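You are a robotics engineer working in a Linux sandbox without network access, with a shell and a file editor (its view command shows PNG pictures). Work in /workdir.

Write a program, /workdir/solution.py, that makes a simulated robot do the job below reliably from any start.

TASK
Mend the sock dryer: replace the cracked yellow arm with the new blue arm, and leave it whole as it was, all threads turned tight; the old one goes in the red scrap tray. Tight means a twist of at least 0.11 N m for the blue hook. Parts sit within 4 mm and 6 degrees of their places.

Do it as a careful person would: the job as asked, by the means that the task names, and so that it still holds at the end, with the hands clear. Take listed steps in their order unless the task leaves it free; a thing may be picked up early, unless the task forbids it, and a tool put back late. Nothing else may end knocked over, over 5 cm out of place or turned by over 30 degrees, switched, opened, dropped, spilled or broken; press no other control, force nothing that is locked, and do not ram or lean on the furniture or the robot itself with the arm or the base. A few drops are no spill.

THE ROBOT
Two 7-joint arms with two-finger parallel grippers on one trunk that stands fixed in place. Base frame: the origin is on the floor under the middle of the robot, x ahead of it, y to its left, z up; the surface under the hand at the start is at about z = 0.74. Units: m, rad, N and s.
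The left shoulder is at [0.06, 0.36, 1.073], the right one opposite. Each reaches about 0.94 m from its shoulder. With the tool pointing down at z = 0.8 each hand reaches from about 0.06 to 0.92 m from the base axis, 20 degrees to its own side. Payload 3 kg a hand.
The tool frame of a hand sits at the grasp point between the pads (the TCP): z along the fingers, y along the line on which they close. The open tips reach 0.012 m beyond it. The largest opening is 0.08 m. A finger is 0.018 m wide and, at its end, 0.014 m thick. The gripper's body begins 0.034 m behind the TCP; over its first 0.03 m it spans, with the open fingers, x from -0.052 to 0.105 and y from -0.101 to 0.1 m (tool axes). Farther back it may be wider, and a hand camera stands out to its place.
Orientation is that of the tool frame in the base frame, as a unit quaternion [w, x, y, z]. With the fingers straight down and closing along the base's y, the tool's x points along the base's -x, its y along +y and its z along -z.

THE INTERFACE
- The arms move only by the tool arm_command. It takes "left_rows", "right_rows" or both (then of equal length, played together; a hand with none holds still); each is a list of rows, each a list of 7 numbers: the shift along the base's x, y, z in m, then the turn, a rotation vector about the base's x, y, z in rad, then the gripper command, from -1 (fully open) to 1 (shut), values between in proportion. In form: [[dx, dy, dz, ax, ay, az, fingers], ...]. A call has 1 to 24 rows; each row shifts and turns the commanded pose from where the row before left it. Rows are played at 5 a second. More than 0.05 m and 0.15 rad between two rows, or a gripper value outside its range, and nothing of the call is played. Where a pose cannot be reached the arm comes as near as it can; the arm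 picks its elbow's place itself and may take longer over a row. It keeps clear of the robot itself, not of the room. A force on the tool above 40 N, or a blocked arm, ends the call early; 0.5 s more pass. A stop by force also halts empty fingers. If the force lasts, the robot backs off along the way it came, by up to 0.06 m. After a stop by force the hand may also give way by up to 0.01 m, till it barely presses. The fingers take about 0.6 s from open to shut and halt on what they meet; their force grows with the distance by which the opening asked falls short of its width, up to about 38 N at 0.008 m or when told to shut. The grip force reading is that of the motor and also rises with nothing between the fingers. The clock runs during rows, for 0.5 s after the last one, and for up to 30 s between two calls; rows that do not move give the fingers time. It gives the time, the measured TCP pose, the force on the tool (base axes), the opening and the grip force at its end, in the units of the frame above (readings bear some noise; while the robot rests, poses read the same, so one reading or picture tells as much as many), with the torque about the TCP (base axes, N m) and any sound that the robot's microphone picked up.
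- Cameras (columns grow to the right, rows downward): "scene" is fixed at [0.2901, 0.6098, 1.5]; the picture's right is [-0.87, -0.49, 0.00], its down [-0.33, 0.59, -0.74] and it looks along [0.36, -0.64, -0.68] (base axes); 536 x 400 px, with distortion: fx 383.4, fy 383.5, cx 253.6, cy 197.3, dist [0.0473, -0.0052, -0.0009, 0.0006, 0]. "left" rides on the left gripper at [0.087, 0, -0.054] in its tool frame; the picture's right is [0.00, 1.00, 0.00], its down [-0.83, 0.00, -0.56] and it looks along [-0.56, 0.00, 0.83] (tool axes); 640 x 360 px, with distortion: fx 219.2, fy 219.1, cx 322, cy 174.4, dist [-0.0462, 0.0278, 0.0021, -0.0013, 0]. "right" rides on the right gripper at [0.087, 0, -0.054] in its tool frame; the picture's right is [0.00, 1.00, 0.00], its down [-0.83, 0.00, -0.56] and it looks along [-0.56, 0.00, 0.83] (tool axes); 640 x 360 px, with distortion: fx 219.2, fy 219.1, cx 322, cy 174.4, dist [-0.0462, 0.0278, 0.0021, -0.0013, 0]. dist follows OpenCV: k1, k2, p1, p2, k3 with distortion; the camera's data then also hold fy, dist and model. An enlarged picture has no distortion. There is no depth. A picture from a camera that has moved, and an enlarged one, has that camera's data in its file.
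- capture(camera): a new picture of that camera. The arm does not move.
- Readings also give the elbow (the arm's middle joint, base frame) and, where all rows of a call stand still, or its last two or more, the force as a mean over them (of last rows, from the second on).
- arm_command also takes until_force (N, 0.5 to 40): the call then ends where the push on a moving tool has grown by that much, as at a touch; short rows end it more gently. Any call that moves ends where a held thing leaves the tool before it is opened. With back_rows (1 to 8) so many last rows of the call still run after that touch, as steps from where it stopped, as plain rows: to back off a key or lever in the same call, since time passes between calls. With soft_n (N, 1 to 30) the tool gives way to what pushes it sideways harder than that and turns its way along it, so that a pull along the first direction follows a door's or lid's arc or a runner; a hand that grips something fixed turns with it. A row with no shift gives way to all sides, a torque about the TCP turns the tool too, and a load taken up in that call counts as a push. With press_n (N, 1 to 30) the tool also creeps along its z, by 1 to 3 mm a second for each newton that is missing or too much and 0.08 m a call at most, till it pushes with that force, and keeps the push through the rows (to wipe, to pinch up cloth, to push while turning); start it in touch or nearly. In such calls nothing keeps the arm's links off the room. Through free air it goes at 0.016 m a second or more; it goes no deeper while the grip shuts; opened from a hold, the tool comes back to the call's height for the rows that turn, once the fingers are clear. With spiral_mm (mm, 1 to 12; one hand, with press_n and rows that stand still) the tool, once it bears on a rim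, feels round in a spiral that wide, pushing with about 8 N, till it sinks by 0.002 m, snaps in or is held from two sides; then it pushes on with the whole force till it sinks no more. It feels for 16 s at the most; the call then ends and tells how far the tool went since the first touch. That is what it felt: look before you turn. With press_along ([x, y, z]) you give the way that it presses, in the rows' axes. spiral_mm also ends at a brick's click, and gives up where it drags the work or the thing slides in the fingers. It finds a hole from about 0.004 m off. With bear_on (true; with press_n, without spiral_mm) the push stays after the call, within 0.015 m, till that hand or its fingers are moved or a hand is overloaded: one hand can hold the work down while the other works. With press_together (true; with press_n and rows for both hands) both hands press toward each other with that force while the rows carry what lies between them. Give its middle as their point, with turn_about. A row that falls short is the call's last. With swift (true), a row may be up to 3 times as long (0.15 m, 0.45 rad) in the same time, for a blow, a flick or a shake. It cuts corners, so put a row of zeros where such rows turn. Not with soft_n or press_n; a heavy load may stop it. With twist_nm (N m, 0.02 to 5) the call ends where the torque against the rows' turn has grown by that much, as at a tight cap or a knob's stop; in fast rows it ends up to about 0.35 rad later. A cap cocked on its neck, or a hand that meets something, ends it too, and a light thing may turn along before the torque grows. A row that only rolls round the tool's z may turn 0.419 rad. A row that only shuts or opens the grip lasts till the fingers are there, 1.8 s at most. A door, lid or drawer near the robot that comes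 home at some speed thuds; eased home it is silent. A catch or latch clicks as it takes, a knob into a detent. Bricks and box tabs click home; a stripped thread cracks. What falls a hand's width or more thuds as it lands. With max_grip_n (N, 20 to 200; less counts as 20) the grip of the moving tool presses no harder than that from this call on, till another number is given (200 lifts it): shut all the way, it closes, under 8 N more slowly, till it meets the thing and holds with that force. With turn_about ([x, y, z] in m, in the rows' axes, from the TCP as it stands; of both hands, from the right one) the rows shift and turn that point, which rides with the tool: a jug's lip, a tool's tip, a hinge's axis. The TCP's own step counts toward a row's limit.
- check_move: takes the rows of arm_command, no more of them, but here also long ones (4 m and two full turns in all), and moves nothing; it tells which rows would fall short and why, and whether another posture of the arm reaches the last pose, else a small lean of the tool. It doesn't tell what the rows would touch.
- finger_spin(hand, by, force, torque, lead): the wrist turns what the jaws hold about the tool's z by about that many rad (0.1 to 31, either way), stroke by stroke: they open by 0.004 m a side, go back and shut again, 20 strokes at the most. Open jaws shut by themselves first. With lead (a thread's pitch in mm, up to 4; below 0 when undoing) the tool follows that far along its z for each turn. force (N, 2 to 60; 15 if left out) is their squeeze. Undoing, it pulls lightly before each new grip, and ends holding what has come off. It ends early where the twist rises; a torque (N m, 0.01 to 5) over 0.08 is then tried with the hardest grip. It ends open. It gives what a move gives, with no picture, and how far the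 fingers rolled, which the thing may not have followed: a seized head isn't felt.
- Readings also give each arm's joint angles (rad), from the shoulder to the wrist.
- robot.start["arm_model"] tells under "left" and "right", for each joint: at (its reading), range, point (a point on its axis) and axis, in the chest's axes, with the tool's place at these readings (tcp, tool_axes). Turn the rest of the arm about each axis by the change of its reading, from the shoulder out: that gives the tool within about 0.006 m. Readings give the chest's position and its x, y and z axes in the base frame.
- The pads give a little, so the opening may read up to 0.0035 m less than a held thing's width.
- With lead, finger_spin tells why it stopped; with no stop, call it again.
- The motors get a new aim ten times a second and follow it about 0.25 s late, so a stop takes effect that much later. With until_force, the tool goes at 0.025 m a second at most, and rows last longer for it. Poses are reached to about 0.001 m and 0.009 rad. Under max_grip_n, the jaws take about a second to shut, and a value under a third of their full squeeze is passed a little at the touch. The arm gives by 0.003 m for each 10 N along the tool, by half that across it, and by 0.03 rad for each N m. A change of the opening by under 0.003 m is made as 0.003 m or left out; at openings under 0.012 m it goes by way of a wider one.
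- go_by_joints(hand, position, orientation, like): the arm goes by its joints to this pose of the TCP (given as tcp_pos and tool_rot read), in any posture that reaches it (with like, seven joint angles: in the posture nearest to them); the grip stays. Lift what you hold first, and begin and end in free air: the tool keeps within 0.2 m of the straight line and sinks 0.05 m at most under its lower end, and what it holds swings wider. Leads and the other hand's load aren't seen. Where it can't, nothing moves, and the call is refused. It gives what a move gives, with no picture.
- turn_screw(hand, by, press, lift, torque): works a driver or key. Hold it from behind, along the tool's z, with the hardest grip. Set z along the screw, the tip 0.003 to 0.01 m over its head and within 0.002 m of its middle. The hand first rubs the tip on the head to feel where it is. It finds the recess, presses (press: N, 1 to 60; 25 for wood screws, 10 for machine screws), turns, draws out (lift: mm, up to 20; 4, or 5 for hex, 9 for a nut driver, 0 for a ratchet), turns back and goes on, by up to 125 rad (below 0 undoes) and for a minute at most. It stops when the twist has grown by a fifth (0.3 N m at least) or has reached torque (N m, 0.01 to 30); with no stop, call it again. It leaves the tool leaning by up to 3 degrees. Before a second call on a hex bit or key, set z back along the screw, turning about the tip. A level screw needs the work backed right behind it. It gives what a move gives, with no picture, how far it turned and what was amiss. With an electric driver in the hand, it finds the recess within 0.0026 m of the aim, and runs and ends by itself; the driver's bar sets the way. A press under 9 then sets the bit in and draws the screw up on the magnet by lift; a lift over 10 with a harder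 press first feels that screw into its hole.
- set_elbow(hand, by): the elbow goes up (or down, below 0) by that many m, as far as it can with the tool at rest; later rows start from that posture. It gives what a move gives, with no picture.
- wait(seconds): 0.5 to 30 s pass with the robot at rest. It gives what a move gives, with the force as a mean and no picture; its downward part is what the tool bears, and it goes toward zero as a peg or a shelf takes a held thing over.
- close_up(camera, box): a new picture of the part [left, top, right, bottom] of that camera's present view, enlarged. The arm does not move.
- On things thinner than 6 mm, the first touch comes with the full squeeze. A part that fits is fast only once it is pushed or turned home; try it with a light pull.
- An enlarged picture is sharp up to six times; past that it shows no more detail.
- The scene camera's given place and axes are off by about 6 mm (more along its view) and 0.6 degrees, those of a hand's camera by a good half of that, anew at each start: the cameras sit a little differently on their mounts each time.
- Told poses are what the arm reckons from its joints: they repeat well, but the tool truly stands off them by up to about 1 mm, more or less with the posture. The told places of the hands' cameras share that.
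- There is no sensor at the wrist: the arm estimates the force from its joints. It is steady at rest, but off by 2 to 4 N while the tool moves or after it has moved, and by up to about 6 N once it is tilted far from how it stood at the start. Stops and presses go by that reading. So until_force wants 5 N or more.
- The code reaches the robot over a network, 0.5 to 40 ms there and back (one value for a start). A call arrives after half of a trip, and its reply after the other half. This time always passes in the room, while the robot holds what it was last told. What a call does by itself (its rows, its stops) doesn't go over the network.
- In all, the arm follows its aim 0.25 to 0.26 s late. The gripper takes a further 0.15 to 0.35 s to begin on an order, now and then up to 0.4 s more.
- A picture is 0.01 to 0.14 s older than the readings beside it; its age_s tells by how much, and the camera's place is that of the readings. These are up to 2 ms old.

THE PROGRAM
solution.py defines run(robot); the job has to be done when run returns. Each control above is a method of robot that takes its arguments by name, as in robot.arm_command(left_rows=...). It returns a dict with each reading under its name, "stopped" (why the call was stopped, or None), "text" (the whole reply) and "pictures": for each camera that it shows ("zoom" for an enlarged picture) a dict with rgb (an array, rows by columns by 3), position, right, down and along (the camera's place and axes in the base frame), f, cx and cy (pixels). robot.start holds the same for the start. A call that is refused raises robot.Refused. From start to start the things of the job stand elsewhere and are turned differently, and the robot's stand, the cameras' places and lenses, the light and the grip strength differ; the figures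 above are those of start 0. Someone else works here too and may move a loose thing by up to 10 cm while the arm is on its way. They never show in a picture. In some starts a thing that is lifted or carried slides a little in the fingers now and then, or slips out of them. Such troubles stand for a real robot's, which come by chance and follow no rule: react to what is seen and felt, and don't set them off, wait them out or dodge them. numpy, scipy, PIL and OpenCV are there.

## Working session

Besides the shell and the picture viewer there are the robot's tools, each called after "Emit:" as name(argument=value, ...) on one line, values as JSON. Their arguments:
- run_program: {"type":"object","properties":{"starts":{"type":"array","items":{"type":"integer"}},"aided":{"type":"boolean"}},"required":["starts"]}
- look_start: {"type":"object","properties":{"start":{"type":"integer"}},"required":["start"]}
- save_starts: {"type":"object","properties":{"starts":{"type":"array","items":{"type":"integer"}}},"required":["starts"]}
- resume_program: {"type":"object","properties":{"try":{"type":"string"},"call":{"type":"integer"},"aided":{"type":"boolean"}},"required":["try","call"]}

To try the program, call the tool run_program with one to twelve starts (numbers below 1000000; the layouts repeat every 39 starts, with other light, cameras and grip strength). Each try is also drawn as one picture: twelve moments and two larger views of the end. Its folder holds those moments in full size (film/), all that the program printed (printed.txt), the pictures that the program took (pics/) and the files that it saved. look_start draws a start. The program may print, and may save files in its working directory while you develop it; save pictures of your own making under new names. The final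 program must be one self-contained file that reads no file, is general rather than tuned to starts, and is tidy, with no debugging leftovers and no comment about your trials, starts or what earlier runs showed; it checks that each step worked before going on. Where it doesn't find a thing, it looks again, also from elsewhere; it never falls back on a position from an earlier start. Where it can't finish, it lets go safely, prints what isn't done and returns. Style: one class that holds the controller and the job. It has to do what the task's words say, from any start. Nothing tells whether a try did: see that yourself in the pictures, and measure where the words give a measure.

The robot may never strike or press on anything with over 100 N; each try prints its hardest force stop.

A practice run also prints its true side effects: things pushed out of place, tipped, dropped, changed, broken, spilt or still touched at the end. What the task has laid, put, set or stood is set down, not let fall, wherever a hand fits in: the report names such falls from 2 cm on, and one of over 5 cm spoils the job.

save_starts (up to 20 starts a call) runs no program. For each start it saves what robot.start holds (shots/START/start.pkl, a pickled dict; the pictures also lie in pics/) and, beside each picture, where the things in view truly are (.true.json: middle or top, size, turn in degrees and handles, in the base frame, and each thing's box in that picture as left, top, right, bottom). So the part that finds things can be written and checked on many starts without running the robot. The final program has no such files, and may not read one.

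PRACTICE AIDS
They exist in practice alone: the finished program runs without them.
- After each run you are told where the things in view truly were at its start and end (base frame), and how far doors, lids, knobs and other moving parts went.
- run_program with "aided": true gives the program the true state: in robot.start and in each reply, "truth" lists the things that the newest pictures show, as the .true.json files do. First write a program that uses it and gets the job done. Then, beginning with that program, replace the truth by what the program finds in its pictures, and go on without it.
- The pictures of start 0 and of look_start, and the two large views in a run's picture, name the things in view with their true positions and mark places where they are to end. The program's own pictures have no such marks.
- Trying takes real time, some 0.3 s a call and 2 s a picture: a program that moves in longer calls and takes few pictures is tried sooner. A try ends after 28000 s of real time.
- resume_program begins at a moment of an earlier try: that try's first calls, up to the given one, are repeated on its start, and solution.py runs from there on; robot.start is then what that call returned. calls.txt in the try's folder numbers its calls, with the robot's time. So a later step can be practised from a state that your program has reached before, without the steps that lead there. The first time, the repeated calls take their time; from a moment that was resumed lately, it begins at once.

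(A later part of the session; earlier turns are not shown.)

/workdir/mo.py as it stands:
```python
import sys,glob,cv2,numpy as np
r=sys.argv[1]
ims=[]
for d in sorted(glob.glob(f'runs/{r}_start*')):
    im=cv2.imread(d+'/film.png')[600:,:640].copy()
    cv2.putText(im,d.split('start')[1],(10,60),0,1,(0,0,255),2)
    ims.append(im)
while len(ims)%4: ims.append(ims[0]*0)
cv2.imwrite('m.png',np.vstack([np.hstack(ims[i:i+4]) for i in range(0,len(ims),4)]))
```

View /workdir/m.png

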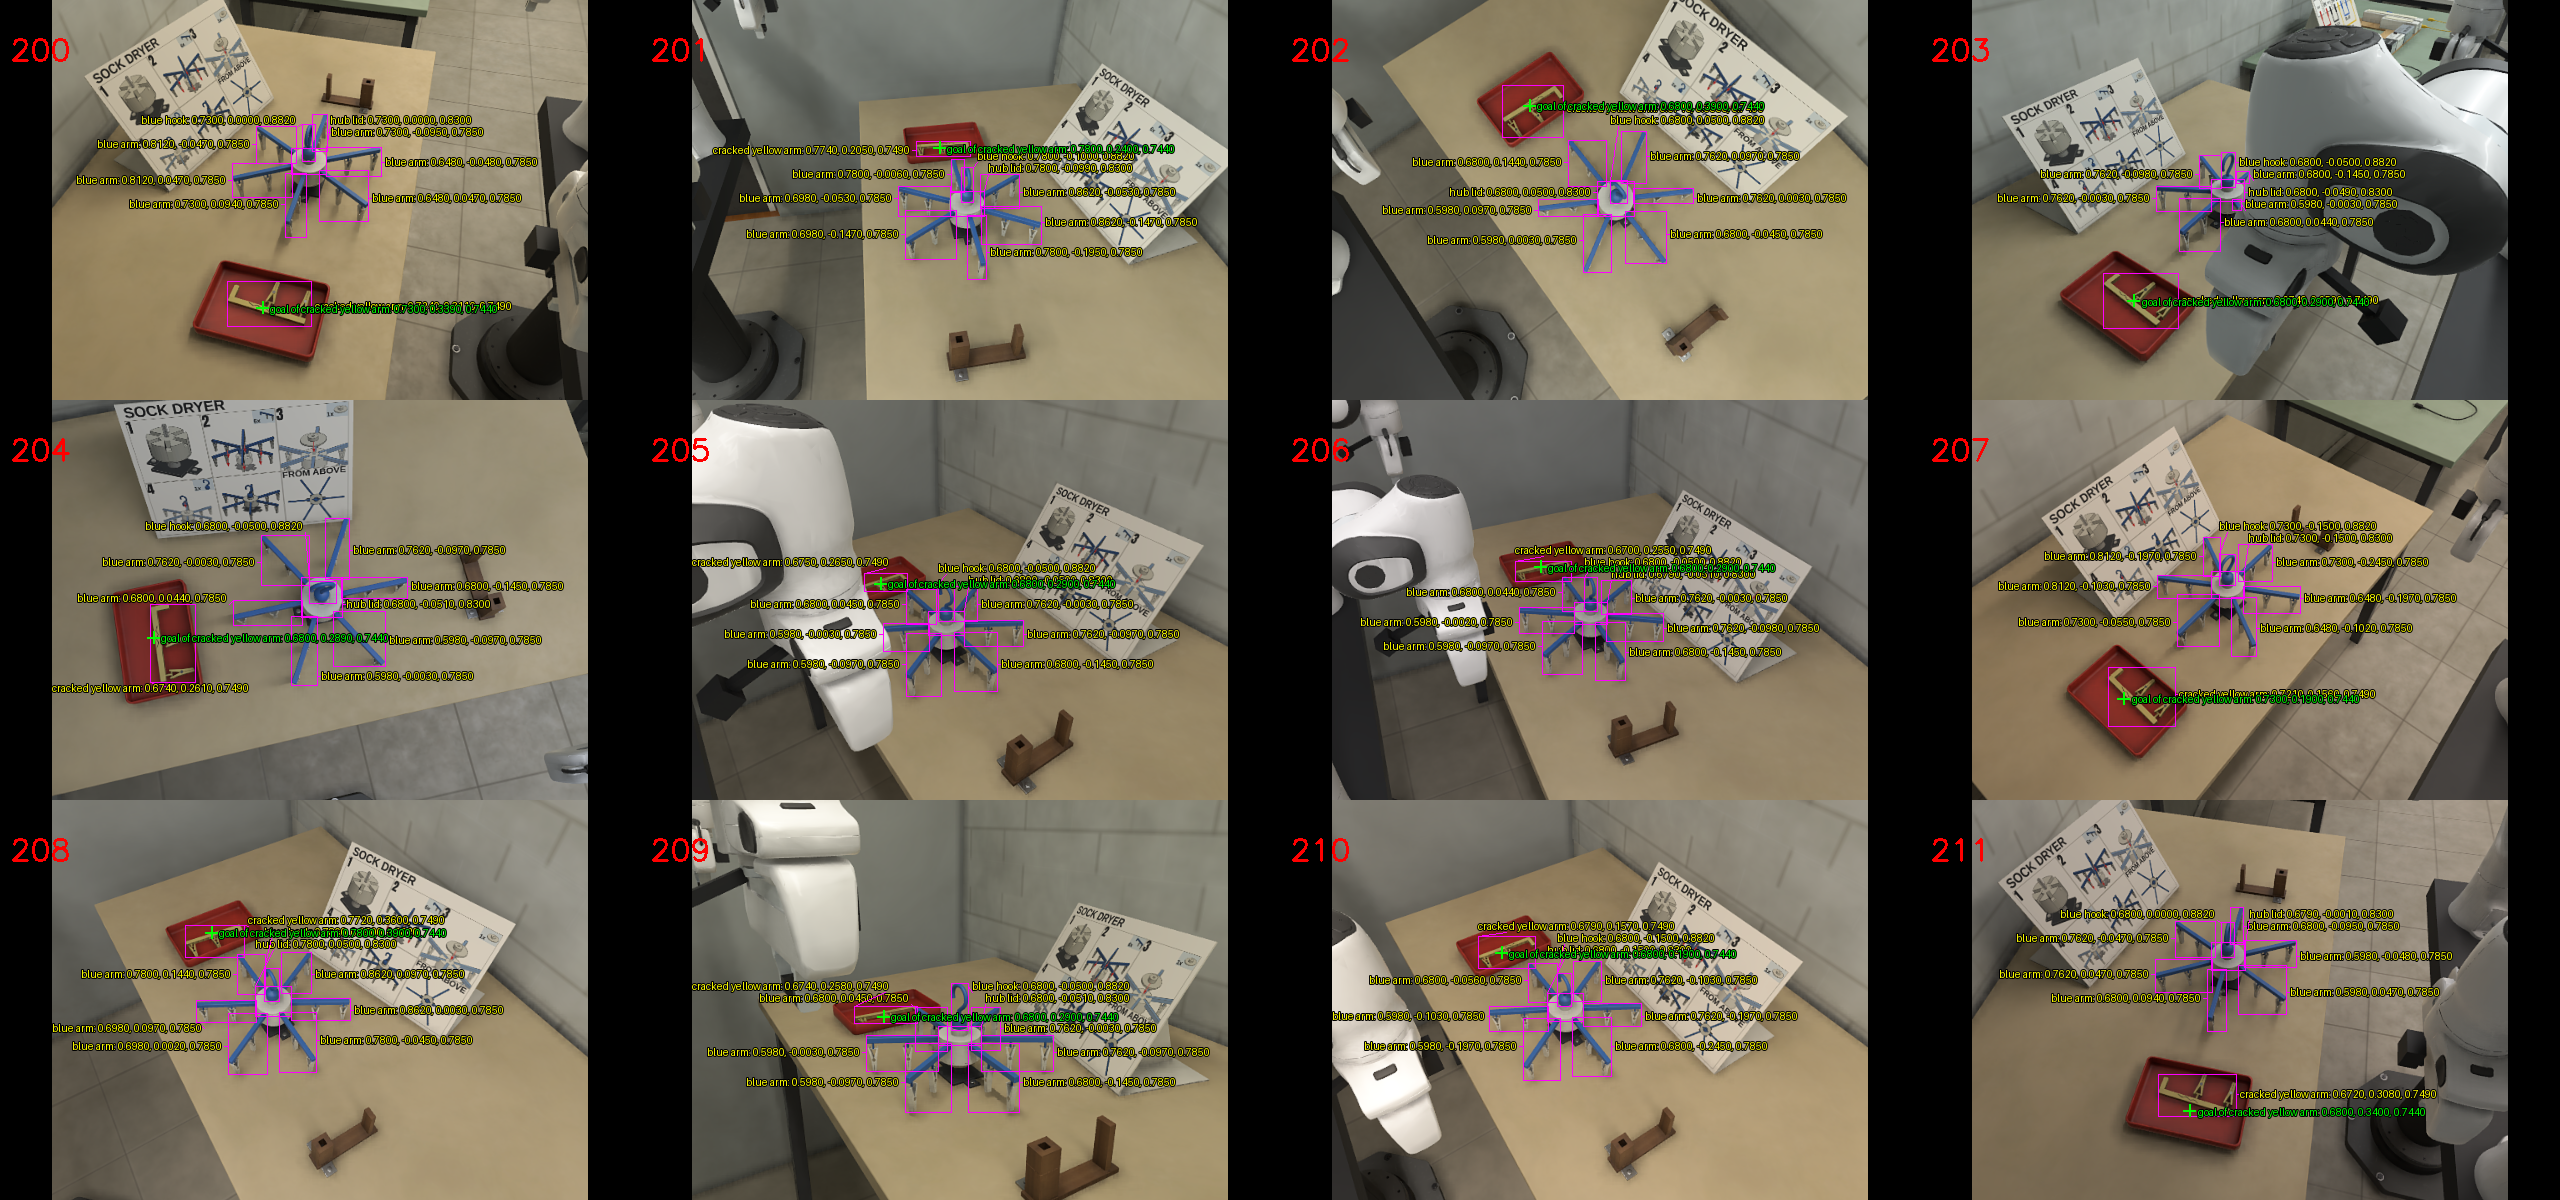

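Emit:
run_program(starts=[212,213,214,215,216,217,218,219,220,221,222,223])

```text
start 212: the program ran to its end; ended at 683 s after 444 calls; force stops 0; side effects: none; picture: runs/101_start212/film.png
truly, at the start (base frame, m): blue arm middle [0.78, -0.045, 0.785], turned -90.0 degrees; blue arm middle [0.862, 0.003, 0.785], turned -30.0 degrees; blue arm middle [0.862, 0.097, 0.785], turned 30.0 degrees; blue arm middle [0.78, 0.144, 0.785], turned 90.0 degrees; blue arm middle [0.773, -0.28, 0.797], turned 0.0 degrees; blue arm middle [0.698, 0.003, 0.785], turned -150.0 degrees; hub lid middle [0.78, 0.05, 0.83], turned -90.0 degrees; blue hook middle [0.78, 0.05, 0.882], turned -90.0 degrees; cracked yellow arm middle [0.698, 0.097, 0.785], turned 150.0 degrees; scrap tray top [0.78, 0.39, 0.744], turned -90.0 degrees; red scrap tray middle [0.78, 0.39, 0.755], turned -90.0 degrees
truly, at the end (base frame, m): blue arm middle [0.78, -0.045, 0.785], turned -90.0 degrees; blue arm middle [0.862, 0.003, 0.785], turned -30.0 degrees; blue arm middle [0.862, 0.097, 0.785], turned 30.0 degrees; blue arm middle [0.78, 0.144, 0.785], turned 90.0 degrees; blue arm middle [0.698, 0.097, 0.785], turned 150.0 degrees; blue arm middle [0.698, 0.003, 0.785], turned -150.0 degrees; hub lid middle [0.781, 0.05, 0.83], turned -86.0 degrees; blue hook middle [0.78, 0.05, 0.882], turned -89.0 degrees; cracked yellow arm middle [0.772, 0.355, 0.749], turned 176.0 degrees; scrap tray top [0.78, 0.39, 0.744], turned -90.0 degrees
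Trouble: the hook slipped out of the left hand.
The hook bore a twist of 0.40 N m.
The arm is replaced and the old one is in the tray. The hook is tight, 0.8 degrees askew.
The dryer is mended.

start 213: the program ran to its end; ended at 590 s after 375 calls; force stops 0; side effects: none; picture: runs/101_start213/film.png
truly, at the start (base frame, m): blue arm middle [0.68, -0.095, 0.785], turned -90.0 degrees; blue arm middle [0.762, -0.047, 0.785], turned -30.0 degrees; blue arm middle [0.762, 0.047, 0.785], turned 30.0 degrees; blue arm middle [0.68, 0.094, 0.785], turned 90.0 degrees; blue arm middle [0.673, -0.33, 0.797], turned 0.0 degrees; blue arm middle [0.598, -0.047, 0.785], turned -150.0 degrees; hub lid middle [0.68, 0.0, 0.83], turned -90.0 degrees; blue hook middle [0.68, 0.0, 0.882], turned -90.0 degrees; cracked yellow arm middle [0.598, 0.047, 0.785], turned 150.0 degrees; scrap tray top [0.68, 0.34, 0.744], turned -90.0 degrees
truly, at the end (base frame, m): blue arm middle [0.68, -0.095, 0.785], turned -90.0 degrees; blue arm middle [0.762, -0.047, 0.785], turned -30.0 degrees; blue arm middle [0.762, 0.047, 0.785], turned 30.0 degrees; blue arm middle [0.68, 0.094, 0.785], turned 90.0 degrees; blue arm middle [0.598, 0.047, 0.785], turned 150.0 degrees; blue arm middle [0.598, -0.047, 0.785], turned -150.0 degrees; hub lid middle [0.681, -0.001, 0.83], turned -92.0 degrees; blue hook middle [0.68, 0.0, 0.882], turned -90.0 degrees; cracked yellow arm middle [0.672, 0.306, 0.749], turned 177.0 degrees; scrap tray top [0.68, 0.339, 0.744], turned -90.0 degrees
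The hook bore a twist of 0.48 N m.
The arm is replaced and the old one is in the tray. The hook is tight, 0.5 degrees askew.
The dryer is mended.

start 214: the program ran to its end; ended at 574 s after 369 calls; force stops 0; side effects: none; picture: runs/101_start214/film.png
truly, at the start (base frame, m): blue arm middle [0.68, -0.145, 0.785], turned -90.0 degrees; blue arm middle [0.762, -0.097, 0.785], turned -30.0 degrees; blue arm middle [0.762, -0.003, 0.785], turned 30.0 degrees; blue arm middle [0.68, 0.044, 0.785], turned 90.0 degrees; blue arm middle [0.673, -0.38, 0.797], turned 0.0 degrees; blue arm middle [0.598, -0.097, 0.785], turned -150.0 degrees; hub lid middle [0.68, -0.05, 0.83], turned -90.0 degrees; blue hook middle [0.68, -0.05, 0.882], turned -90.0 degrees; cracked yellow arm middle [0.598, -0.003, 0.785], turned 150.0 degrees; scrap tray top [0.68, 0.29, 0.744], turned -90.0 degrees; red scrap tray middle [0.68, 0.29, 0.755], turned -90.0 degrees
truly, at the end (base frame, m): blue arm middle [0.68, -0.145, 0.785], turned -90.0 degrees; blue arm middle [0.762, -0.098, 0.785], turned -30.0 degrees; blue arm middle [0.762, -0.003, 0.785], turned 30.0 degrees; blue arm middle [0.68, 0.044, 0.785], turned 90.0 degrees; blue arm middle [0.598, -0.003, 0.785], turned 150.0 degrees; blue arm middle [0.598, -0.097, 0.785], turned -150.0 degrees; hub lid middle [0.681, -0.05, 0.83], turned -89.0 degrees; blue hook middle [0.68, -0.05, 0.882], turned -92.0 degrees; cracked yellow arm middle [0.676, 0.259, 0.749], turned -180.0 degrees; scrap tray top [0.68, 0.289, 0.744], turned -90.0 degrees
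The hook bore a twist of 0.56 N m.
The arm is replaced and the old one is in the tray. The hook is tight, 1.4 degrees askew.
The dryer is mended.

start 215: the program ran to its end; ended at 726 s after 463 calls; force stops 0; side effects: none; picture: runs/101_start215/film.png
truly, at the start (base frame, m): blue arm middle [0.68, -0.145, 0.785], turned -90.0 degrees; blue arm middle [0.762, -0.097, 0.785], turned -30.0 degrees; blue arm middle [0.762, -0.003, 0.785], turned 30.0 degrees; blue arm middle [0.68, 0.045, 0.785], turned 90.0 degrees; blue arm middle [0.673, -0.38, 0.797], turned 0.0 degrees; blue arm middle [0.598, -0.097, 0.785], turned -150.0 degrees; hub lid middle [0.68, -0.05, 0.83], turned -90.0 degrees; blue hook middle [0.68, -0.05, 0.882], turned -90.0 degrees; cracked yellow arm middle [0.598, -0.003, 0.785], turned 150.0 degrees; scrap tray top [0.68, 0.29, 0.744], turned -90.0 degrees
truly, at the end (base frame, m): blue arm middle [0.68, -0.145, 0.785], turned -90.0 degrees; blue arm middle [0.762, -0.097, 0.785], turned -30.0 degrees; blue arm middle [0.762, -0.003, 0.785], turned 30.0 degrees; blue arm middle [0.68, 0.045, 0.785], turned 90.0 degrees; blue arm middle [0.598, -0.002, 0.785], turned 150.0 degrees; blue arm middle [0.598, -0.097, 0.785], turned -150.0 degrees; hub lid middle [0.681, -0.05, 0.83], turned -89.0 degrees; blue hook middle [0.68, -0.05, 0.882], turned -92.0 degrees; cracked yellow arm middle [0.674, 0.256, 0.749], turned 179.0 degrees; scrap tray top [0.68, 0.29, 0.744], turned -90.0 degrees
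Trouble: the lid did not go into its seat.
Trouble: the lid did not go into its seat.
Trouble: the lid slipped out of the left hand.
Trouble: the hook slipped out of the right hand.
The hook bore a twist of 0.57 N m.
The arm is replaced and the old one is in the tray. The hook is tight, 1.4 degrees askew.
The dryer is mended.

start 216: the program ran to its end; ended at 615 s after 394 calls; force stops 0; side effects: none; picture: runs/101_start216/film.png
truly, at the start (base frame, m): blue arm middle [0.68, -0.145, 0.785], turned -90.0 degrees; blue arm middle [0.762, -0.097, 0.785], turned -30.0 degrees; blue arm middle [0.762, -0.003, 0.785], turned 30.0 degrees; blue arm middle [0.68, 0.044, 0.785], turned 90.0 degrees; blue arm middle [0.673, -0.38, 0.797], turned 0.0 degrees; blue arm middle [0.598, -0.097, 0.785], turned -150.0 degrees; hub lid middle [0.68, -0.05, 0.83], turned -90.0 degrees; blue hook middle [0.68, -0.05, 0.882], turned -90.0 degrees; cracked yellow arm middle [0.598, -0.003, 0.785], turned 150.0 degrees; scrap tray top [0.68, 0.29, 0.744], turned -90.0 degrees; red scrap tray middle [0.68, 0.29, 0.755], turned -90.0 degrees
truly, at the end (base frame, m): blue arm middle [0.68, -0.145, 0.785], turned -90.0 degrees; blue arm middle [0.762, -0.097, 0.785], turned -30.0 degrees; blue arm middle [0.762, -0.003, 0.785], turned 30.0 degrees; blue arm middle [0.68, 0.044, 0.785], turned 90.0 degrees; blue arm middle [0.598, -0.003, 0.785], turned 150.0 degrees; blue arm middle [0.598, -0.097, 0.785], turned -150.0 degrees; hub lid middle [0.679, -0.05, 0.83], turned -94.0 degrees; blue hook middle [0.68, -0.05, 0.882], turned -91.0 degrees; cracked yellow arm middle [0.673, 0.257, 0.749], turned 178.0 degrees; scrap tray top [0.68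, 0.29, 0.744], turned -90.0 degrees
Trouble: the lid is not where it was.
The hook bore a twist of 0.47 N m.
The arm is replaced and the old one is in the tray. The hook is tight, 1.5 degrees askew.
The dryer is mended.

start 217: the program ran to its end; ended at 639 s after 408 calls; force stops 0; side effects: none; picture: runs/101_start217/film.png
truly, at the start (base frame, m): blue arm middle [0.68, -0.145, 0.785], turned -90.0 degrees; blue arm middle [0.762, -0.097, 0.785], turned -30.0 degrees; blue arm middle [0.762, -0.003, 0.785], turned 30.0 degrees; blue arm middle [0.68, 0.044, 0.785], turned 90.0 degrees; blue arm middle [0.673, -0.38, 0.797], turned 0.0 degrees; blue arm middle [0.598, -0.097, 0.785], turned -150.0 degrees; hub lid middle [0.68, -0.05, 0.83], turned -90.0 degrees; blue hook middle [0.68, -0.05, 0.882], turned -90.0 degrees; cracked yellow arm middle [0.598, -0.003, 0.785], turned 150.0 degrees; scrap tray top [0.68, 0.29, 0.744], turned -90.0 degrees
truly, at the end (base frame, m): blue arm middle [0.68, -0.145, 0.785], turned -90.0 degrees; blue arm middle [0.762, -0.097, 0.785], turned -30.0 degrees; blue arm middle [0.762, -0.003, 0.785], turned 30.0 degrees; blue arm middle [0.68, 0.044, 0.785], turned 90.0 degrees; blue arm middle [0.598, -0.003, 0.785], turned 150.0 degrees; blue arm middle [0.598, -0.097, 0.785], turned -150.0 degrees; hub lid middle [0.68, -0.051, 0.83], turned -89.0 degrees; blue hook middle [0.68, -0.05, 0.882], turned -91.0 degrees; cracked yellow arm middle [0.675, 0.261, 0.749], turned 178.0 degrees; scrap tray top [0.68, 0.289, 0.744], turned -90.0 degrees
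Trouble: the hook slipped out of the right hand.
The hook bore a twist of 0.39 N m.
The arm is replaced and the old one is in the tray. The hook is tight, 1.0 degrees askew.
The dryer is mended.

start 218: the program ran to its end; ended at 633 s after 403 calls; force stops 0; side effects: none; picture: runs/101_start218/film.png
truly, at the start (base frame, m): blue arm middle [0.73, -0.245, 0.785], turned -90.0 degrees; blue arm middle [0.812, -0.197, 0.785], turned -30.0 degrees; blue arm middle [0.812, -0.103, 0.785], turned 30.0 degrees; blue arm middle [0.73, -0.055, 0.785], turned 90.0 degrees; blue arm middle [0.723, -0.48, 0.797], turned 0.0 degrees; blue arm middle [0.648, -0.197, 0.785], turned -150.0 degrees; hub lid middle [0.73, -0.15, 0.83], turned -90.0 degrees; blue hook middle [0.73, -0.15, 0.882], turned -90.0 degrees; cracked yellow arm middle [0.648, -0.103, 0.785], turned 150.0 degrees; scrap tray top [0.73, 0.19, 0.744], turned -90.0 degrees
truly, at the end (base frame, m): blue arm middle [0.73, -0.245, 0.785], turned -90.0 degrees; blue arm middle [0.812, -0.197, 0.785], turned -30.0 degrees; blue arm middle [0.812, -0.103, 0.785], turned 30.0 degrees; blue arm middle [0.73, -0.055, 0.785], turned 90.0 degrees; blue arm middle [0.648, -0.102, 0.785], turned 150.0 degrees; blue arm middle [0.648, -0.197, 0.785], turned -150.0 degrees; hub lid middle [0.73, -0.15, 0.83], turned -88.0 degrees; blue hook middle [0.73, -0.15, 0.882], turned -93.0 degrees; cracked yellow arm middle [0.721, 0.156, 0.749], turned 176.0 degrees; scrap tray top [0.73, 0.19, 0.744], turned -90.0 degrees
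Trouble: the old arm slipped out of the left hand.
The hook bore a twist of 0.55 N m.
The arm is replaced and the old one is in the tray. The hook is tight, 3.2 degrees askew.
The dryer is mended.

start 219: the program ran to its end; ended at 710 s after 441 calls; force stops 0; side effects: none; picture: runs/101_start219/film.png
truly, at the start (base frame, m): blue arm middle [0.68, -0.145, 0.785], turned -90.0 degrees; blue arm middle [0.762, -0.097, 0.785], turned -30.0 degrees; blue arm middle [0.762, -0.003, 0.785], turned 30.0 degrees; blue arm middle [0.68, 0.045, 0.785], turned 90.0 degrees; blue arm middle [0.673, -0.38, 0.797], turned 0.0 degrees; blue arm middle [0.598, -0.097, 0.785], turned -150.0 degrees; hub lid middle [0.68, -0.05, 0.83], turned -90.0 degrees; blue hook middle [0.68, -0.05, 0.882], turned -90.0 degrees; cracked yellow arm middle [0.598, -0.003, 0.785], turned 150.0 degrees; scrap tray top [0.68, 0.29, 0.744], turned -90.0 degrees; red scrap tray middle [0.68, 0.29, 0.755], turned -90.0 degrees
truly, at the end (base frame, m): blue arm middle [0.68, -0.145, 0.785], turned -90.0 degrees; blue arm middle [0.762, -0.097, 0.785], turned -30.0 degrees; blue arm middle [0.762, -0.003, 0.785], turned 30.0 degrees; blue arm middle [0.68, 0.045, 0.785], turned 90.0 degrees; blue arm middle [0.598, -0.003, 0.785], turned 150.0 degrees; blue arm middle [0.598, -0.097, 0.785], turned -150.0 degrees; hub lid middle [0.679, -0.05, 0.83], turned -83.0 degrees; blue hook middle [0.68, -0.05, 0.882], turned -89.0 degrees; cracked yellow arm middle [0.673, 0.255, 0.749], turned 176.0 degrees; scrap tray top [0.68, 0.29, 0.744], turned -90.0 degrees
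Trouble: the lid is not where it was.
The hook bore a twist of 0.38 N m.
The arm is replaced and the old one is in the tray. The hook is tight, 1.1 degrees askew.
The dryer is mended.

start 220: the program ran to its end; ended at 612 s after 391 calls; force stops 0; side effects: none; picture: runs/101_start220/film.png
truly, at the start (base frame, m): blue arm middle [0.68, -0.145, 0.785], turned -90.0 degrees; blue arm middle [0.762, -0.097, 0.785], turned -30.0 degrees; blue arm middle [0.762, -0.003, 0.785], turned 30.0 degrees; blue arm middle [0.68, 0.045, 0.785], turned 90.0 degrees; blue arm middle [0.673, -0.38, 0.797], turned 0.0 degrees; blue arm middle [0.598, -0.097, 0.785], turned -150.0 degrees; hub lid middle [0.68, -0.05, 0.83], turned -90.0 degrees; blue hook middle [0.68, -0.05, 0.882], turned -90.0 degrees; cracked yellow arm middle [0.598, -0.003, 0.785], turned 150.0 degrees; scrap tray top [0.68, 0.29, 0.744], turned -90.0 degrees; red scrap tray middle [0.68, 0.29, 0.755], turned -90.0 degrees
truly, at the end (base frame, m): blue arm middle [0.68, -0.145, 0.785], turned -90.0 degrees; blue arm middle [0.762, -0.097, 0.785], turned -30.0 degrees; blue arm middle [0.762, -0.003, 0.785], turned 30.0 degrees; blue arm middle [0.68, 0.045, 0.785], turned 90.0 degrees; blue arm middle [0.598, -0.002, 0.785], turned 150.0 degrees; blue arm middle [0.598, -0.097, 0.785], turned -150.0 degrees; hub lid middle [0.68, -0.051, 0.83], turned -90.0 degrees; blue hook middle [0.68, -0.05, 0.882], turned -87.0 degrees; cracked yellow arm middle [0.675, 0.261, 0.749], turned 178.0 degrees; scrap tray top [0.68, 0.29, 0.744], turned -90.0 degrees
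The hook bore a twist of 0.33 N m.
The arm is replaced and the old one is in the tray. The hook is tight, 2.1 degrees askew.
The dryer is mended.

start 221: the program ran to its end; ended at 604 s after 384 calls; force stops 0; side effects: none; picture: runs/101_start221/film.png
truly, at the start (base frame, m): blue arm middle [0.68, -0.145, 0.785], turned -90.0 degrees; blue arm middle [0.762, -0.097, 0.785], turned -30.0 degrees; blue arm middle [0.762, -0.003, 0.785], turned 30.0 degrees; blue arm middle [0.68, 0.044, 0.785], turned 90.0 degrees; blue arm middle [0.673, -0.38, 0.797], turned 0.0 degrees; blue arm middle [0.598, -0.097, 0.785], turned -150.0 degrees; hub lid middle [0.68, -0.05, 0.83], turned -90.0 degrees; blue hook middle [0.68, -0.05, 0.882], turned -90.0 degrees; cracked yellow arm middle [0.598, -0.003, 0.785], turned 150.0 degrees; scrap tray top [0.68, 0.29, 0.744], turned -90.0 degrees
truly, at the end (base frame, m): blue arm middle [0.68, -0.145, 0.785], turned -90.0 degrees; blue arm middle [0.762, -0.097, 0.785], turned -30.0 degrees; blue arm middle [0.762, -0.003, 0.785], turned 30.0 degrees; blue arm middle [0.68, 0.044, 0.785], turned 90.0 degrees; blue arm middle [0.598, -0.003, 0.785], turned 150.0 degrees; blue arm middle [0.598, -0.097, 0.785], turned -150.0 degrees; hub lid middle [0.681, -0.05, 0.83], turned -84.0 degrees; blue hook middle [0.68, -0.05, 0.882], turned -88.0 degrees; cracked yellow arm middle [0.674, 0.255, 0.749], turned 179.0 degrees; scrap tray top [0.68, 0.29, 0.744], turned -90.0 degrees
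The hook bore a twist of 0.44 N m.
The arm is replaced and the old one is in the tray. The hook is tight, 1.8 degrees askew.
The dryer is mended.

start 222: the program ran to its end; ended at 605 s after 368 calls; force stops 0; side effects: none; picture: runs/101_start222/film.png
truly, at the start (base frame, m): blue arm middle [0.68, -0.245, 0.785], turned -90.0 degrees; blue arm middle [0.762, -0.197, 0.785], turned -30.0 degrees; blue arm middle [0.762, -0.103, 0.785], turned 30.0 degrees; blue arm middle [0.68, -0.056, 0.785], turned 90.0 degrees; blue arm middle [0.673, -0.48, 0.797], turned 0.0 degrees; blue arm middle [0.598, -0.197, 0.785], turned -150.0 degrees; hub lid middle [0.68, -0.15, 0.83], turned -90.0 degrees; blue hook middle [0.68, -0.15, 0.882], turned -90.0 degrees; cracked yellow arm middle [0.598, -0.103, 0.785], turned 150.0 degrees; scrap tray top [0.68, 0.19, 0.744], turned -90.0 degrees
truly, at the end (base frame, m): blue arm middle [0.68, -0.245, 0.785], turned -90.0 degrees; blue arm middle [0.762, -0.197, 0.785], turned -30.0 degrees; blue arm middle [0.762, -0.103, 0.785], turned 30.0 degrees; blue arm middle [0.68, -0.056, 0.785], turned 90.0 degrees; blue arm middle [0.598, -0.103, 0.785], turned 150.0 degrees; blue arm middle [0.598, -0.197, 0.785], turned -150.0 degrees; hub lid middle [0.68, -0.151, 0.83], turned -89.0 degrees; blue hook middle [0.68, -0.15, 0.882], turned -92.0 degrees; cracked yellow arm middle [0.679, 0.161, 0.749], turned 177.0 degrees; scrap tray top [0.68, 0.19, 0.744], turned -90.0 degrees
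The hook bore a twist of 0.25 N m.
The arm is replaced and the old one is in the tray. The hook is tight, 1.9 degrees askew.
The dryer is mended.

start 223: the program ran to its end; ended at 1252 s after 777 calls; force stops 0; side effects: none; picture: runs/101_start223/film.png
truly, at the start (base frame, m): blue arm middle [0.68, -0.045, 0.785], turned -90.0 degrees; blue arm middle [0.762, 0.003, 0.785], turned -30.0 degrees; blue arm middle [0.762, 0.097, 0.785], turned 30.0 degrees; blue arm middle [0.68, 0.144, 0.785], turned 90.0 degrees; blue arm middle [0.673, -0.28, 0.797], turned 0.0 degrees; blue arm middle [0.598, 0.003, 0.785], turned -150.0 degrees; hub lid middle [0.68, 0.05, 0.83], turned -90.0 degrees; blue hook middle [0.68, 0.05, 0.882], turned -90.0 degrees; cracked yellow arm middle [0.598, 0.097, 0.785], turned 150.0 degrees; scrap tray top [0.68, 0.39, 0.744], turned -90.0 degrees
truly, at the end (base frame, m): blue arm middle [0.68, -0.045, 0.785], turned -90.0 degrees; blue arm middle [0.762, 0.003, 0.785], turned -30.0 degrees; blue arm middle [0.762, 0.097, 0.785], turned 30.0 degrees; blue arm middle [0.68, 0.144, 0.785], turned 90.0 degrees; blue arm middle [0.598, 0.097, 0.785], turned 150.0 degrees; blue arm middle [0.598, 0.003, 0.785], turned -150.0 degrees; hub lid middle [0.681, 0.049, 0.83], turned -89.0 degrees; blue hook middle [0.68, 0.05, 0.882], turned -87.0 degrees; cracked yellow arm middle [0.671, 0.362, 0.749], turned -178.0 degrees; scrap tray top [0.68, 0.392, 0.744], turned -91.0 degrees
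Trouble: the hook slipped out of the right hand.
Trouble: the hook does not come free.
Trouble: the hook slipped out of the left hand.
Trouble: the hook does not come free.
Trouble: the hook is not where it was.
Trouble: the hook did not go into its seat.
The hook bore a twist of 0.31 N m.
The arm is replaced and the old one is in the tray. The hook is tight, 3.2 degrees askew.
The dryer is mended.
```

```bash
cd /workdir
./py mo.py 101; cat dev.py dev.sh res.sh; grep -n "def " src/main.py
```

```text
# ======== development hooks (never part of the final file) ========
import functools, time, pickle, traceback, warnings; warnings.simplefilter('ignore')
_LOG = open('log.txt', 'w')
_depth = [0]
_J = [None]
def L(*a):
    t = _J[0].now['time'] if _J[0] else 0
    print(f"{t:6.1f} #{_N[0]:<4}" + '  ' * _depth[0], *a, file=_LOG, flush=True)
_N = [0]
def P(T):
    if T is None: return 'None'
    return f"[{T[0,3]*1e3:.1f} {T[1,3]*1e3:.1f} {T[2,3]*1e3:.1f} | {' '.join('%.1f'%v for v in Rotation.from_matrix(T[:3,:3]).as_euler('ZYX',degrees=True))}]"
def F(x):
    if isinstance(x, np.ndarray) and x.shape == (4, 4): return P(x)
    if isinstance(x, np.ndarray): return str(x.round(4)) if x.size < 13 else f'arr{x.shape}'
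    if isinstance(x, (float, np.floating)): return f'{x:.4f}'
    if isinstance(x, dict): return 'view'
    if callable(x): return 'f'
    if isinstance(x, (tuple, list)): return '(' + ', '.join(F(v) for v in x) + ')' if len(x) < 7 else f'list{len(x)}'
    return str(x)
def _state(j, hand):
    n = j.now
    return f"tcp {P(j.tool(hand) @ j.DOWN)} F{n[hand+'_contact_force']} M{n[hand+'_moment']} op {n[hand+'_opening']}"
def _trace(name, state=False, args=True, head=True):
    f = getattr(DryerRepair, name)
    @functools.wraps(f)
    def g(self, *a, **k):
        desc = name + '(' + (', '.join(F(v) for v in a) if args else '') + ')'
        if head: L('>', desc)
        _depth[0] += head
        try: r = f(self, *a, **k)
        except Exception as e:
            _depth[0] -= head; L('!', name, repr(e)); raise
        _depth[0] -= head
        if r is not None or state or not head:
            L('<', name if head else desc, '=', F(r), _state(self, a[0]) if state else '')
        return r
    setattr(DryerRepair, name, g)
for n in 'take_off scrap fit_arm fit_lid fit_hook survey calibrate locate hunt pick_up put_aside put_down line_up find_socket work_in let_down unscrew start_thread screw_on tighten hand_over fetch withdraw rake_out draw_rake'.split(): _trace(n)
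for n in 'feel settle turn_hook is_fast regrip let_go twist tip_over turn_over'.split(): _trace(n, state=True, head=False)
for n in 'measure_dryer glance recognise free_place choose_grip plan_stroke is_scrapped is_fitted'.split(): _trace(n, args=False, head=False)
_trace('examine', args=False, head=False)
def _after(name, fn):
    f = getattr(DryerRepair, name)
    def g(self, *a, **k):
        pre = (dict(self.dryer), dict(self.held))
        r = f(self, *a, **k); fn(self, pre, *a); return r
    setattr(DryerRepair, name, g)
_after('solve_mount', lambda j, pre, h, *a: L('mount', h, P(inv(j.told_mount[h]) @ j.mount[h]), 'dryer', P(j.dryer[h])))
_after('measure_grip', lambda j, pre, h, *a: L('grip change(tool frame)', P(j.held[h][1] @ inv(pre[1][h][1])), 'now', P(j.tool(h) @ j.held[h][1])))
_fit = DryerRepair.fit
_K = [0]
def _fit2(self, models, poses, doubt, reach=0.008):
    x, shares = _fit(self, models, poses, doubt, reach)
    if DRAW in (1, 3):
        for (view, pieces, colour, hiders), pose, sh in zip(models, poses(x), shares):
            im = np.clip(view['rgb'], 0, 255).astype(np.uint8).copy()
            pts, nrm = self.outline(view, pose, pieces, hiders)
            for u in self.pixels(view, apply(pose, pts)):
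                cv2.circle(im, tuple(int(v) for v in u * 8), 7, (0, 255, 0), -1, cv2.LINE_AA, 3)
            cv2.putText(im, f'{sh:.2f}', (5, 350), 0, 0.6, (255, 0, 0), 2)
            cv2.imwrite(f'fit_{_N[0]:03d}_{_K[0]:03d}.jpg', im[..., ::-1]); _K[0] += 1
    return x, shares
DryerRepair.fit = _fit2
class _Spy:
    def __init__(s, r): s._r = r; s.start = r.start; s.Refused = r.Refused; s.last = {}
    def __getattr__(s, n):
        f = getattr(s._r, n)
        def g(**k):
            _N[0] += 1
            try: r = f(**k)
            except s.Refused as e:
                L('REFUSED', n, str(e)[:200]); raise
            if r.get('stopped'): L('STOP', r['stopped'][:90])
            if DRAW > 1 and n == 'arm_command':
                h = 'left' if 'left_rows' in k else 'right'
                L('      .', len(k[h + '_rows']), (np.sum(k[h + '_rows'], 0)[:3] * 1e3).round(1), '->', (np.array(r[h + '_tcp_pos']) * 1e3).round(1), r[h + '_contact_force'], r[h + '_moment'], r[h + '_opening'], h[0], np.round(r[h + '_joint angles'], 2).tolist())
            if DRAW > 1 and n == 'go_by_joints':
                h = k['hand']; L('      . J', np.round(k['position'], 3), '->', (np.array(r[h + '_tcp_pos']) * 1e3).round(1), h[0], np.round(r[h + '_joint angles'], 2).tolist())
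            extra = [l for l in r['text'].split('\n') if l and not l.startswith(('left_', 'right_', 'time', 'chest', 'stopped in', 'stops so far', 'right joints', 'left joints'))]
            if extra and n not in ('capture', 'close_up'): L('TEXT', extra)
            if n in ('capture', 'close_up') and r.get('truth'):
                tr = r['truth'] if isinstance(r['truth'], list) else r['truth']['things']
                for t in tr:
                    if 'centre' not in t: continue
                    key = t['name']; val = (t['centre'], t['yaw'], t.get('tilt'))
                    old = s.last.setdefault(key, [])
                    if val not in (old if key == 'blue arm' else old[-1:]):
                        old.append(val); L('   TRUTH', key, *val)
            return r
        return g
def run(robot):
    t0 = time.process_time()
    j = _J[0] = DryerRepair(_Spy(robot))
    try: j.run()
    except Exception as e:
        L(traceback.format_exc()); print('CRASH', repr(e))
    L('cpu', time.process_time() - t0)
_top = [0, -1]
_bring0 = DryerRepair.bring
def _save(j):
    pickle.dump(dict({k: v for k, v in j.__dict__.items() if k not in ('robot', 'now', 'play')}, _step=_top[1], _start=j.robot.start), open(f'state_{_N[0]}.pkl', 'wb'))
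def _bring1(self, *a):
    if _top[0] == 0:
        _top[1] += 1
        if _top[1] < getattr(self, '_first', 0): return
        _save(self)
    _top[0] += 1
    try: return _bring0(self, *a)
    finally: _top[0] -= 1
DryerRepair.bring = _bring1
_locate0 = DryerRepair.locate
def _locate1(self, hand, name):
    if name in self.lost: _save(self)
    return _locate0(self, hand, name)
DryerRepair.locate = _locate1
_so = DryerRepair.set_opening
def _so2(self, hand, width):
    _so(self, hand, width)
    if width in (0, 0.071): L('closed', self.opening(hand))
DryerRepair.set_opening = _so2
#!/bin/bash
# usage: dev.sh [DRAW] [extra.py]
{ cat src/main.py; echo; echo "DRAW=${1:-0}"; cat dev.py; [ -n "$2" ] && cat $2; } > solution.py
python3 -c "import ast;ast.parse(open('solution.py').read())"
#!/bin/bash
# res.sh DRAW run call [extra.py] : resume build from runs/RUN/state_CALL.pkl
python - "$2" "$3" > /tmp/res_extra.py <<'PY'
import sys,pickle,base64,zlib,numpy as np
s=pickle.load(open(f'runs/{sys.argv[1]}/state_{sys.argv[2]}.pkl','rb'))
for p in s['_start']['pictures'].values(): p['rgb']=np.full_like(p['rgb'],100)
print('import base64,zlib\n_S=pickle.loads(zlib.decompress(base64.b64decode(%r)))'%base64.b64encode(zlib.compress(pickle.dumps(s))))
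print('''
def run(robot):
    now = robot.start; spy = _Spy(robot); spy.start = _S.pop('_start'); _N[0] = %s
    j = _J[0] = DryerRepair(spy); j._first = _S.pop('_step'); j.__dict__.update(_S); j.now = now
    DryerRepair.survey = DryerRepair.calibrate = lambda *a: None
    try: j.run()
    except Exception as e:
        L(traceback.format_exc()); print('CRASH', repr(e))
'''%sys.argv[2])
PY
[ -n "$4" ] && cat $4 >> /tmp/res_extra.py
./dev.sh $1 /tmp/res_extra.py
16:def frame(shift=(0, 0, 0), turn=(0, 0, 0)):
25:def apply(pose, points):
29:def rotvec(pose):
33:def heading(pose):
39:def tilt(pose):
43:def wrap(angle, period=2 * np.pi):
47:def raised(pose, by):
51:def withdrawn(tool, by):
55:def middle_of(pieces):
60:def lattice(*spans, step=0.01):
66:def filling(pieces):
74:def box(xs, ys, zs, bevel=0.0):
84:def lathe(profile, sides=36):
90:def wire(path, radius):
154:    def __init__(self, robot):
186:    def tool(self, hand):
190:    def opening(self, hand):
193:    def pointing_down(self, place, yaw):
197:    def azimuth(self, hand, place):
201:    def stretch(self, hand, pose):
205:    def roll(self, hand, pose):
210:    def posture(self, hand, pose):
236:    def can_reach(self, hand, *poses):
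239:    def play(self, hand, steps, **options):
248:    def follow(self, hand, poses, **options):
253:    def line(self, hand, start, goal, step):
270:    def go(self, hand, goal, step=0.04, **options):
273:    def move(self, hand, goal, step=0.04, tolerance=0.006):
282:    def settle(self, hand, goal, point=(0, 0, 0)):
294:    def swing(self, hand, goal):
308:    def drawn_in(self, hand, pose, by):
312:    def above(self, hand, pose, height):
318:    def rise(self, hand, height):
326:    def travel(self, hand, goal):
344:    def carry(self, hand, goal):
360:    def feel(self, hand, goal, force=8, step=0.004):
371:    def set_opening(self, hand, width):
375:    def check_grip(self, hand):
383:    def check_move(self, hand):
388:    def holder(self, name):
391:    def forget(self, hand):
398:    def park(self, hand):
403:    def work_with(self, hand):
407:    def other(self, hand):
413:    def told_camera(picture):
417:    def white_balance(self, picture):
428:    def view(self, hand, picture):
446:    def look(self, hand, points=None):
460:    def camera(self, view):
464:    def pixels(view, points):
469:    def mask(view, colour):
486:    def shadow(self, view, pieces):
496:    def fingers(opening, margin=0.0012):
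500:            def across(near, far):
508:    def in_the_way(self, view, pieces=()):
517:    def outline(self, view, pose, pieces, hiders):
544:    def sample(image, pixels):
551:    def edges(self, view, colour, pixels, normals, reach):
570:    def fit(self, models, poses, doubt, reach=0.008):
591:            def misfit(x):
609:    def refine(self, views, pieces, colour, pose, doubt, axes=None, hiders=(), reach=0.008):
613:        def moved(x):
621:    def from_above(self, view, image, height, corner, cells, cell):
628:    def match(self, view, image, pieces, poses, middle, radius):
655:    def slot(self, number=0, sag=0.0):
660:    def sound_arms(self, pieces, sag=ARM_SAG):
664:    def solids(self, hand, but=()):
675:    def lookalikes(self, hand, name):
686:    def is_match(name, share):
690:    def spot(self, view, name, rests, middle, radius, pieces=None):
709:    def find_dryer(self, view):
724:    def find_spare(self, view):
736:    def note_parts(self, dryer):
740:    def note(self, view):
758:    def survey(self):
774:    def viewpoint(self, hand, place, height, back=0.1, swing=0.0):
786:    def calibrate(self, hand):
810:    def solve_mount(self, hand, wide, close):
829:        def solution(x):
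832:        def poses(x):
843:    def measure_dryer(self, hand):
853:    def pieces(self, name):
856:    def everything(self):
860:    def centred(self, name, pose):
864:    def examine(self, hand, name, pose, doubt, axes=None, reach=0.008):
881:    def glance(self, hand, name, pose):
892:    def carve(self, views, name, middle):
910:    def drape(self, name, cloud):
937:    def upper_side(self, views, pose):
939:        def light(pose):
946:    def is_covered(self, view):
952:    def recognise(self, views, name, middle):
983:    def hunt(self, hand, name, middle):
994:    def sightings(self, hand, name):
1008:    def grounded(self, hand, name, pose):
1017:    def open_side(self, hand, pose):
1030:    def locate(self, hand, name):
1045:    def nearest_hand(self, *poses):
1050:    def cells(self, points):
1054:    def relief(self, hand, but=(), doubt=0.0):
1067:    def gripper(self, opening):
1073:    def fits(self, tool, opening, relief):
1078:    def note_table(self, view):
1089:    def clearance(self, free):
1093:    def free_place(self, hand, user):
1124:    def is_handy(self, hand, name, pose, relief):
1131:    def rest(self, name, in_hand):
1154:    def best_place(self, hand, name, in_hand, places, relief):
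1163:    def tray_place(self, hand, in_hand):
1171:    def top_grips(self, name):
1181:    def other_grips(self, name):
1208:    def second_grips(self, name, tool, width):
1214:    def is_doubtful(self, hand, tool):
1221:    def choose_grip(self, name, aim=lambda hand, in_hand: in_hand):
1253:    def pick_up(self, hand, name, grip):
1276:    def close_on(self, hand, name, pose, grip):
1290:    def draw_out(self, hand, height):
1297:    def draw_clear(self, hand):
1313:    def measure_grip(self, hand, looker=None):
1334:    def holding(self, hand, pose):
1338:    def let_go(self, hand):
1345:    def hover(self, hand, place):
1350:    def put_down(self, hand, place):
1362:    def turn_over(self, hand, place):
1370:    def tip_over(self, hand, place):
1382:    def put_aside(self, hand, user):
1394:    def meeting(self, giver, name, first, width, aim):
1409:    def hand_over(self, giver, aim):
1426:    def fetch(self, name, aim, user):
1450:    def fetch_for(self, name, seat):
1452:        def aim(hand, in_hand):
1458:    def line_up(self, hand, seat, height):
1460:        def tool(dryer, lift):
1468:    def height_over(self, hand, seat):
1471:    def find_socket(self, hand):
1487:    def work_in(self, hand):
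1509:    def let_down(self, hand, seat):
1522:    def clear_cells(self, relief, points):
1532:    def pushed(self, hand, name, level, pusher, tracks):
1547:        def contact(disc, radius):
1564:    def plan_stroke(self, hand, rake, in_hand, name, graze=False):
1595:        def worth(places):
1620:    def draw_rake(self, hand, name):
1636:    def rake_out(self, name):
1651:        def aim(hand, in_hand):
1671:    def on_stud(self, hand, pose):
1676:    def turn_hook(self, hand, angle, rate, **options):
1686:    def stroke(self, hand, way):
1690:    def regrip(self, hand, swing):
1704:    def is_fast(self, hand):
1714:    def unscrew(self, hand):
1728:    def start_thread(self, hand):
1739:    def twist(self, hand, readings):
1747:    def is_pried(self, hand, by=0.0015):
1751:    def skew(self, hand):
1755:    def tighten(self, hand):
1777:    def screw_on(self, hand):
1796:    def hub_hand(self):
1799:    def is_aside(self, hand, name):
1803:    def is_scrapped(self, hand, name):
1809:    def seat(self, name):
1813:    def is_fitted(self, hand, name):
1827:    def take_off(self, name):
1829:        def aim(hand, in_hand):
1841:    def scrap(self, name):
1859:    def fit_arm(self, name):
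1868:    def fit_lid(self, name):
1875:    def fit_hook(self, name):
1890:    def start_afresh(self, name):
1897:    def bring(self, name, action, is_done):
1917:    def withdraw(self):
1919:        def set_down(hand):
1931:    def run(self):
1954:def run(robot):
```

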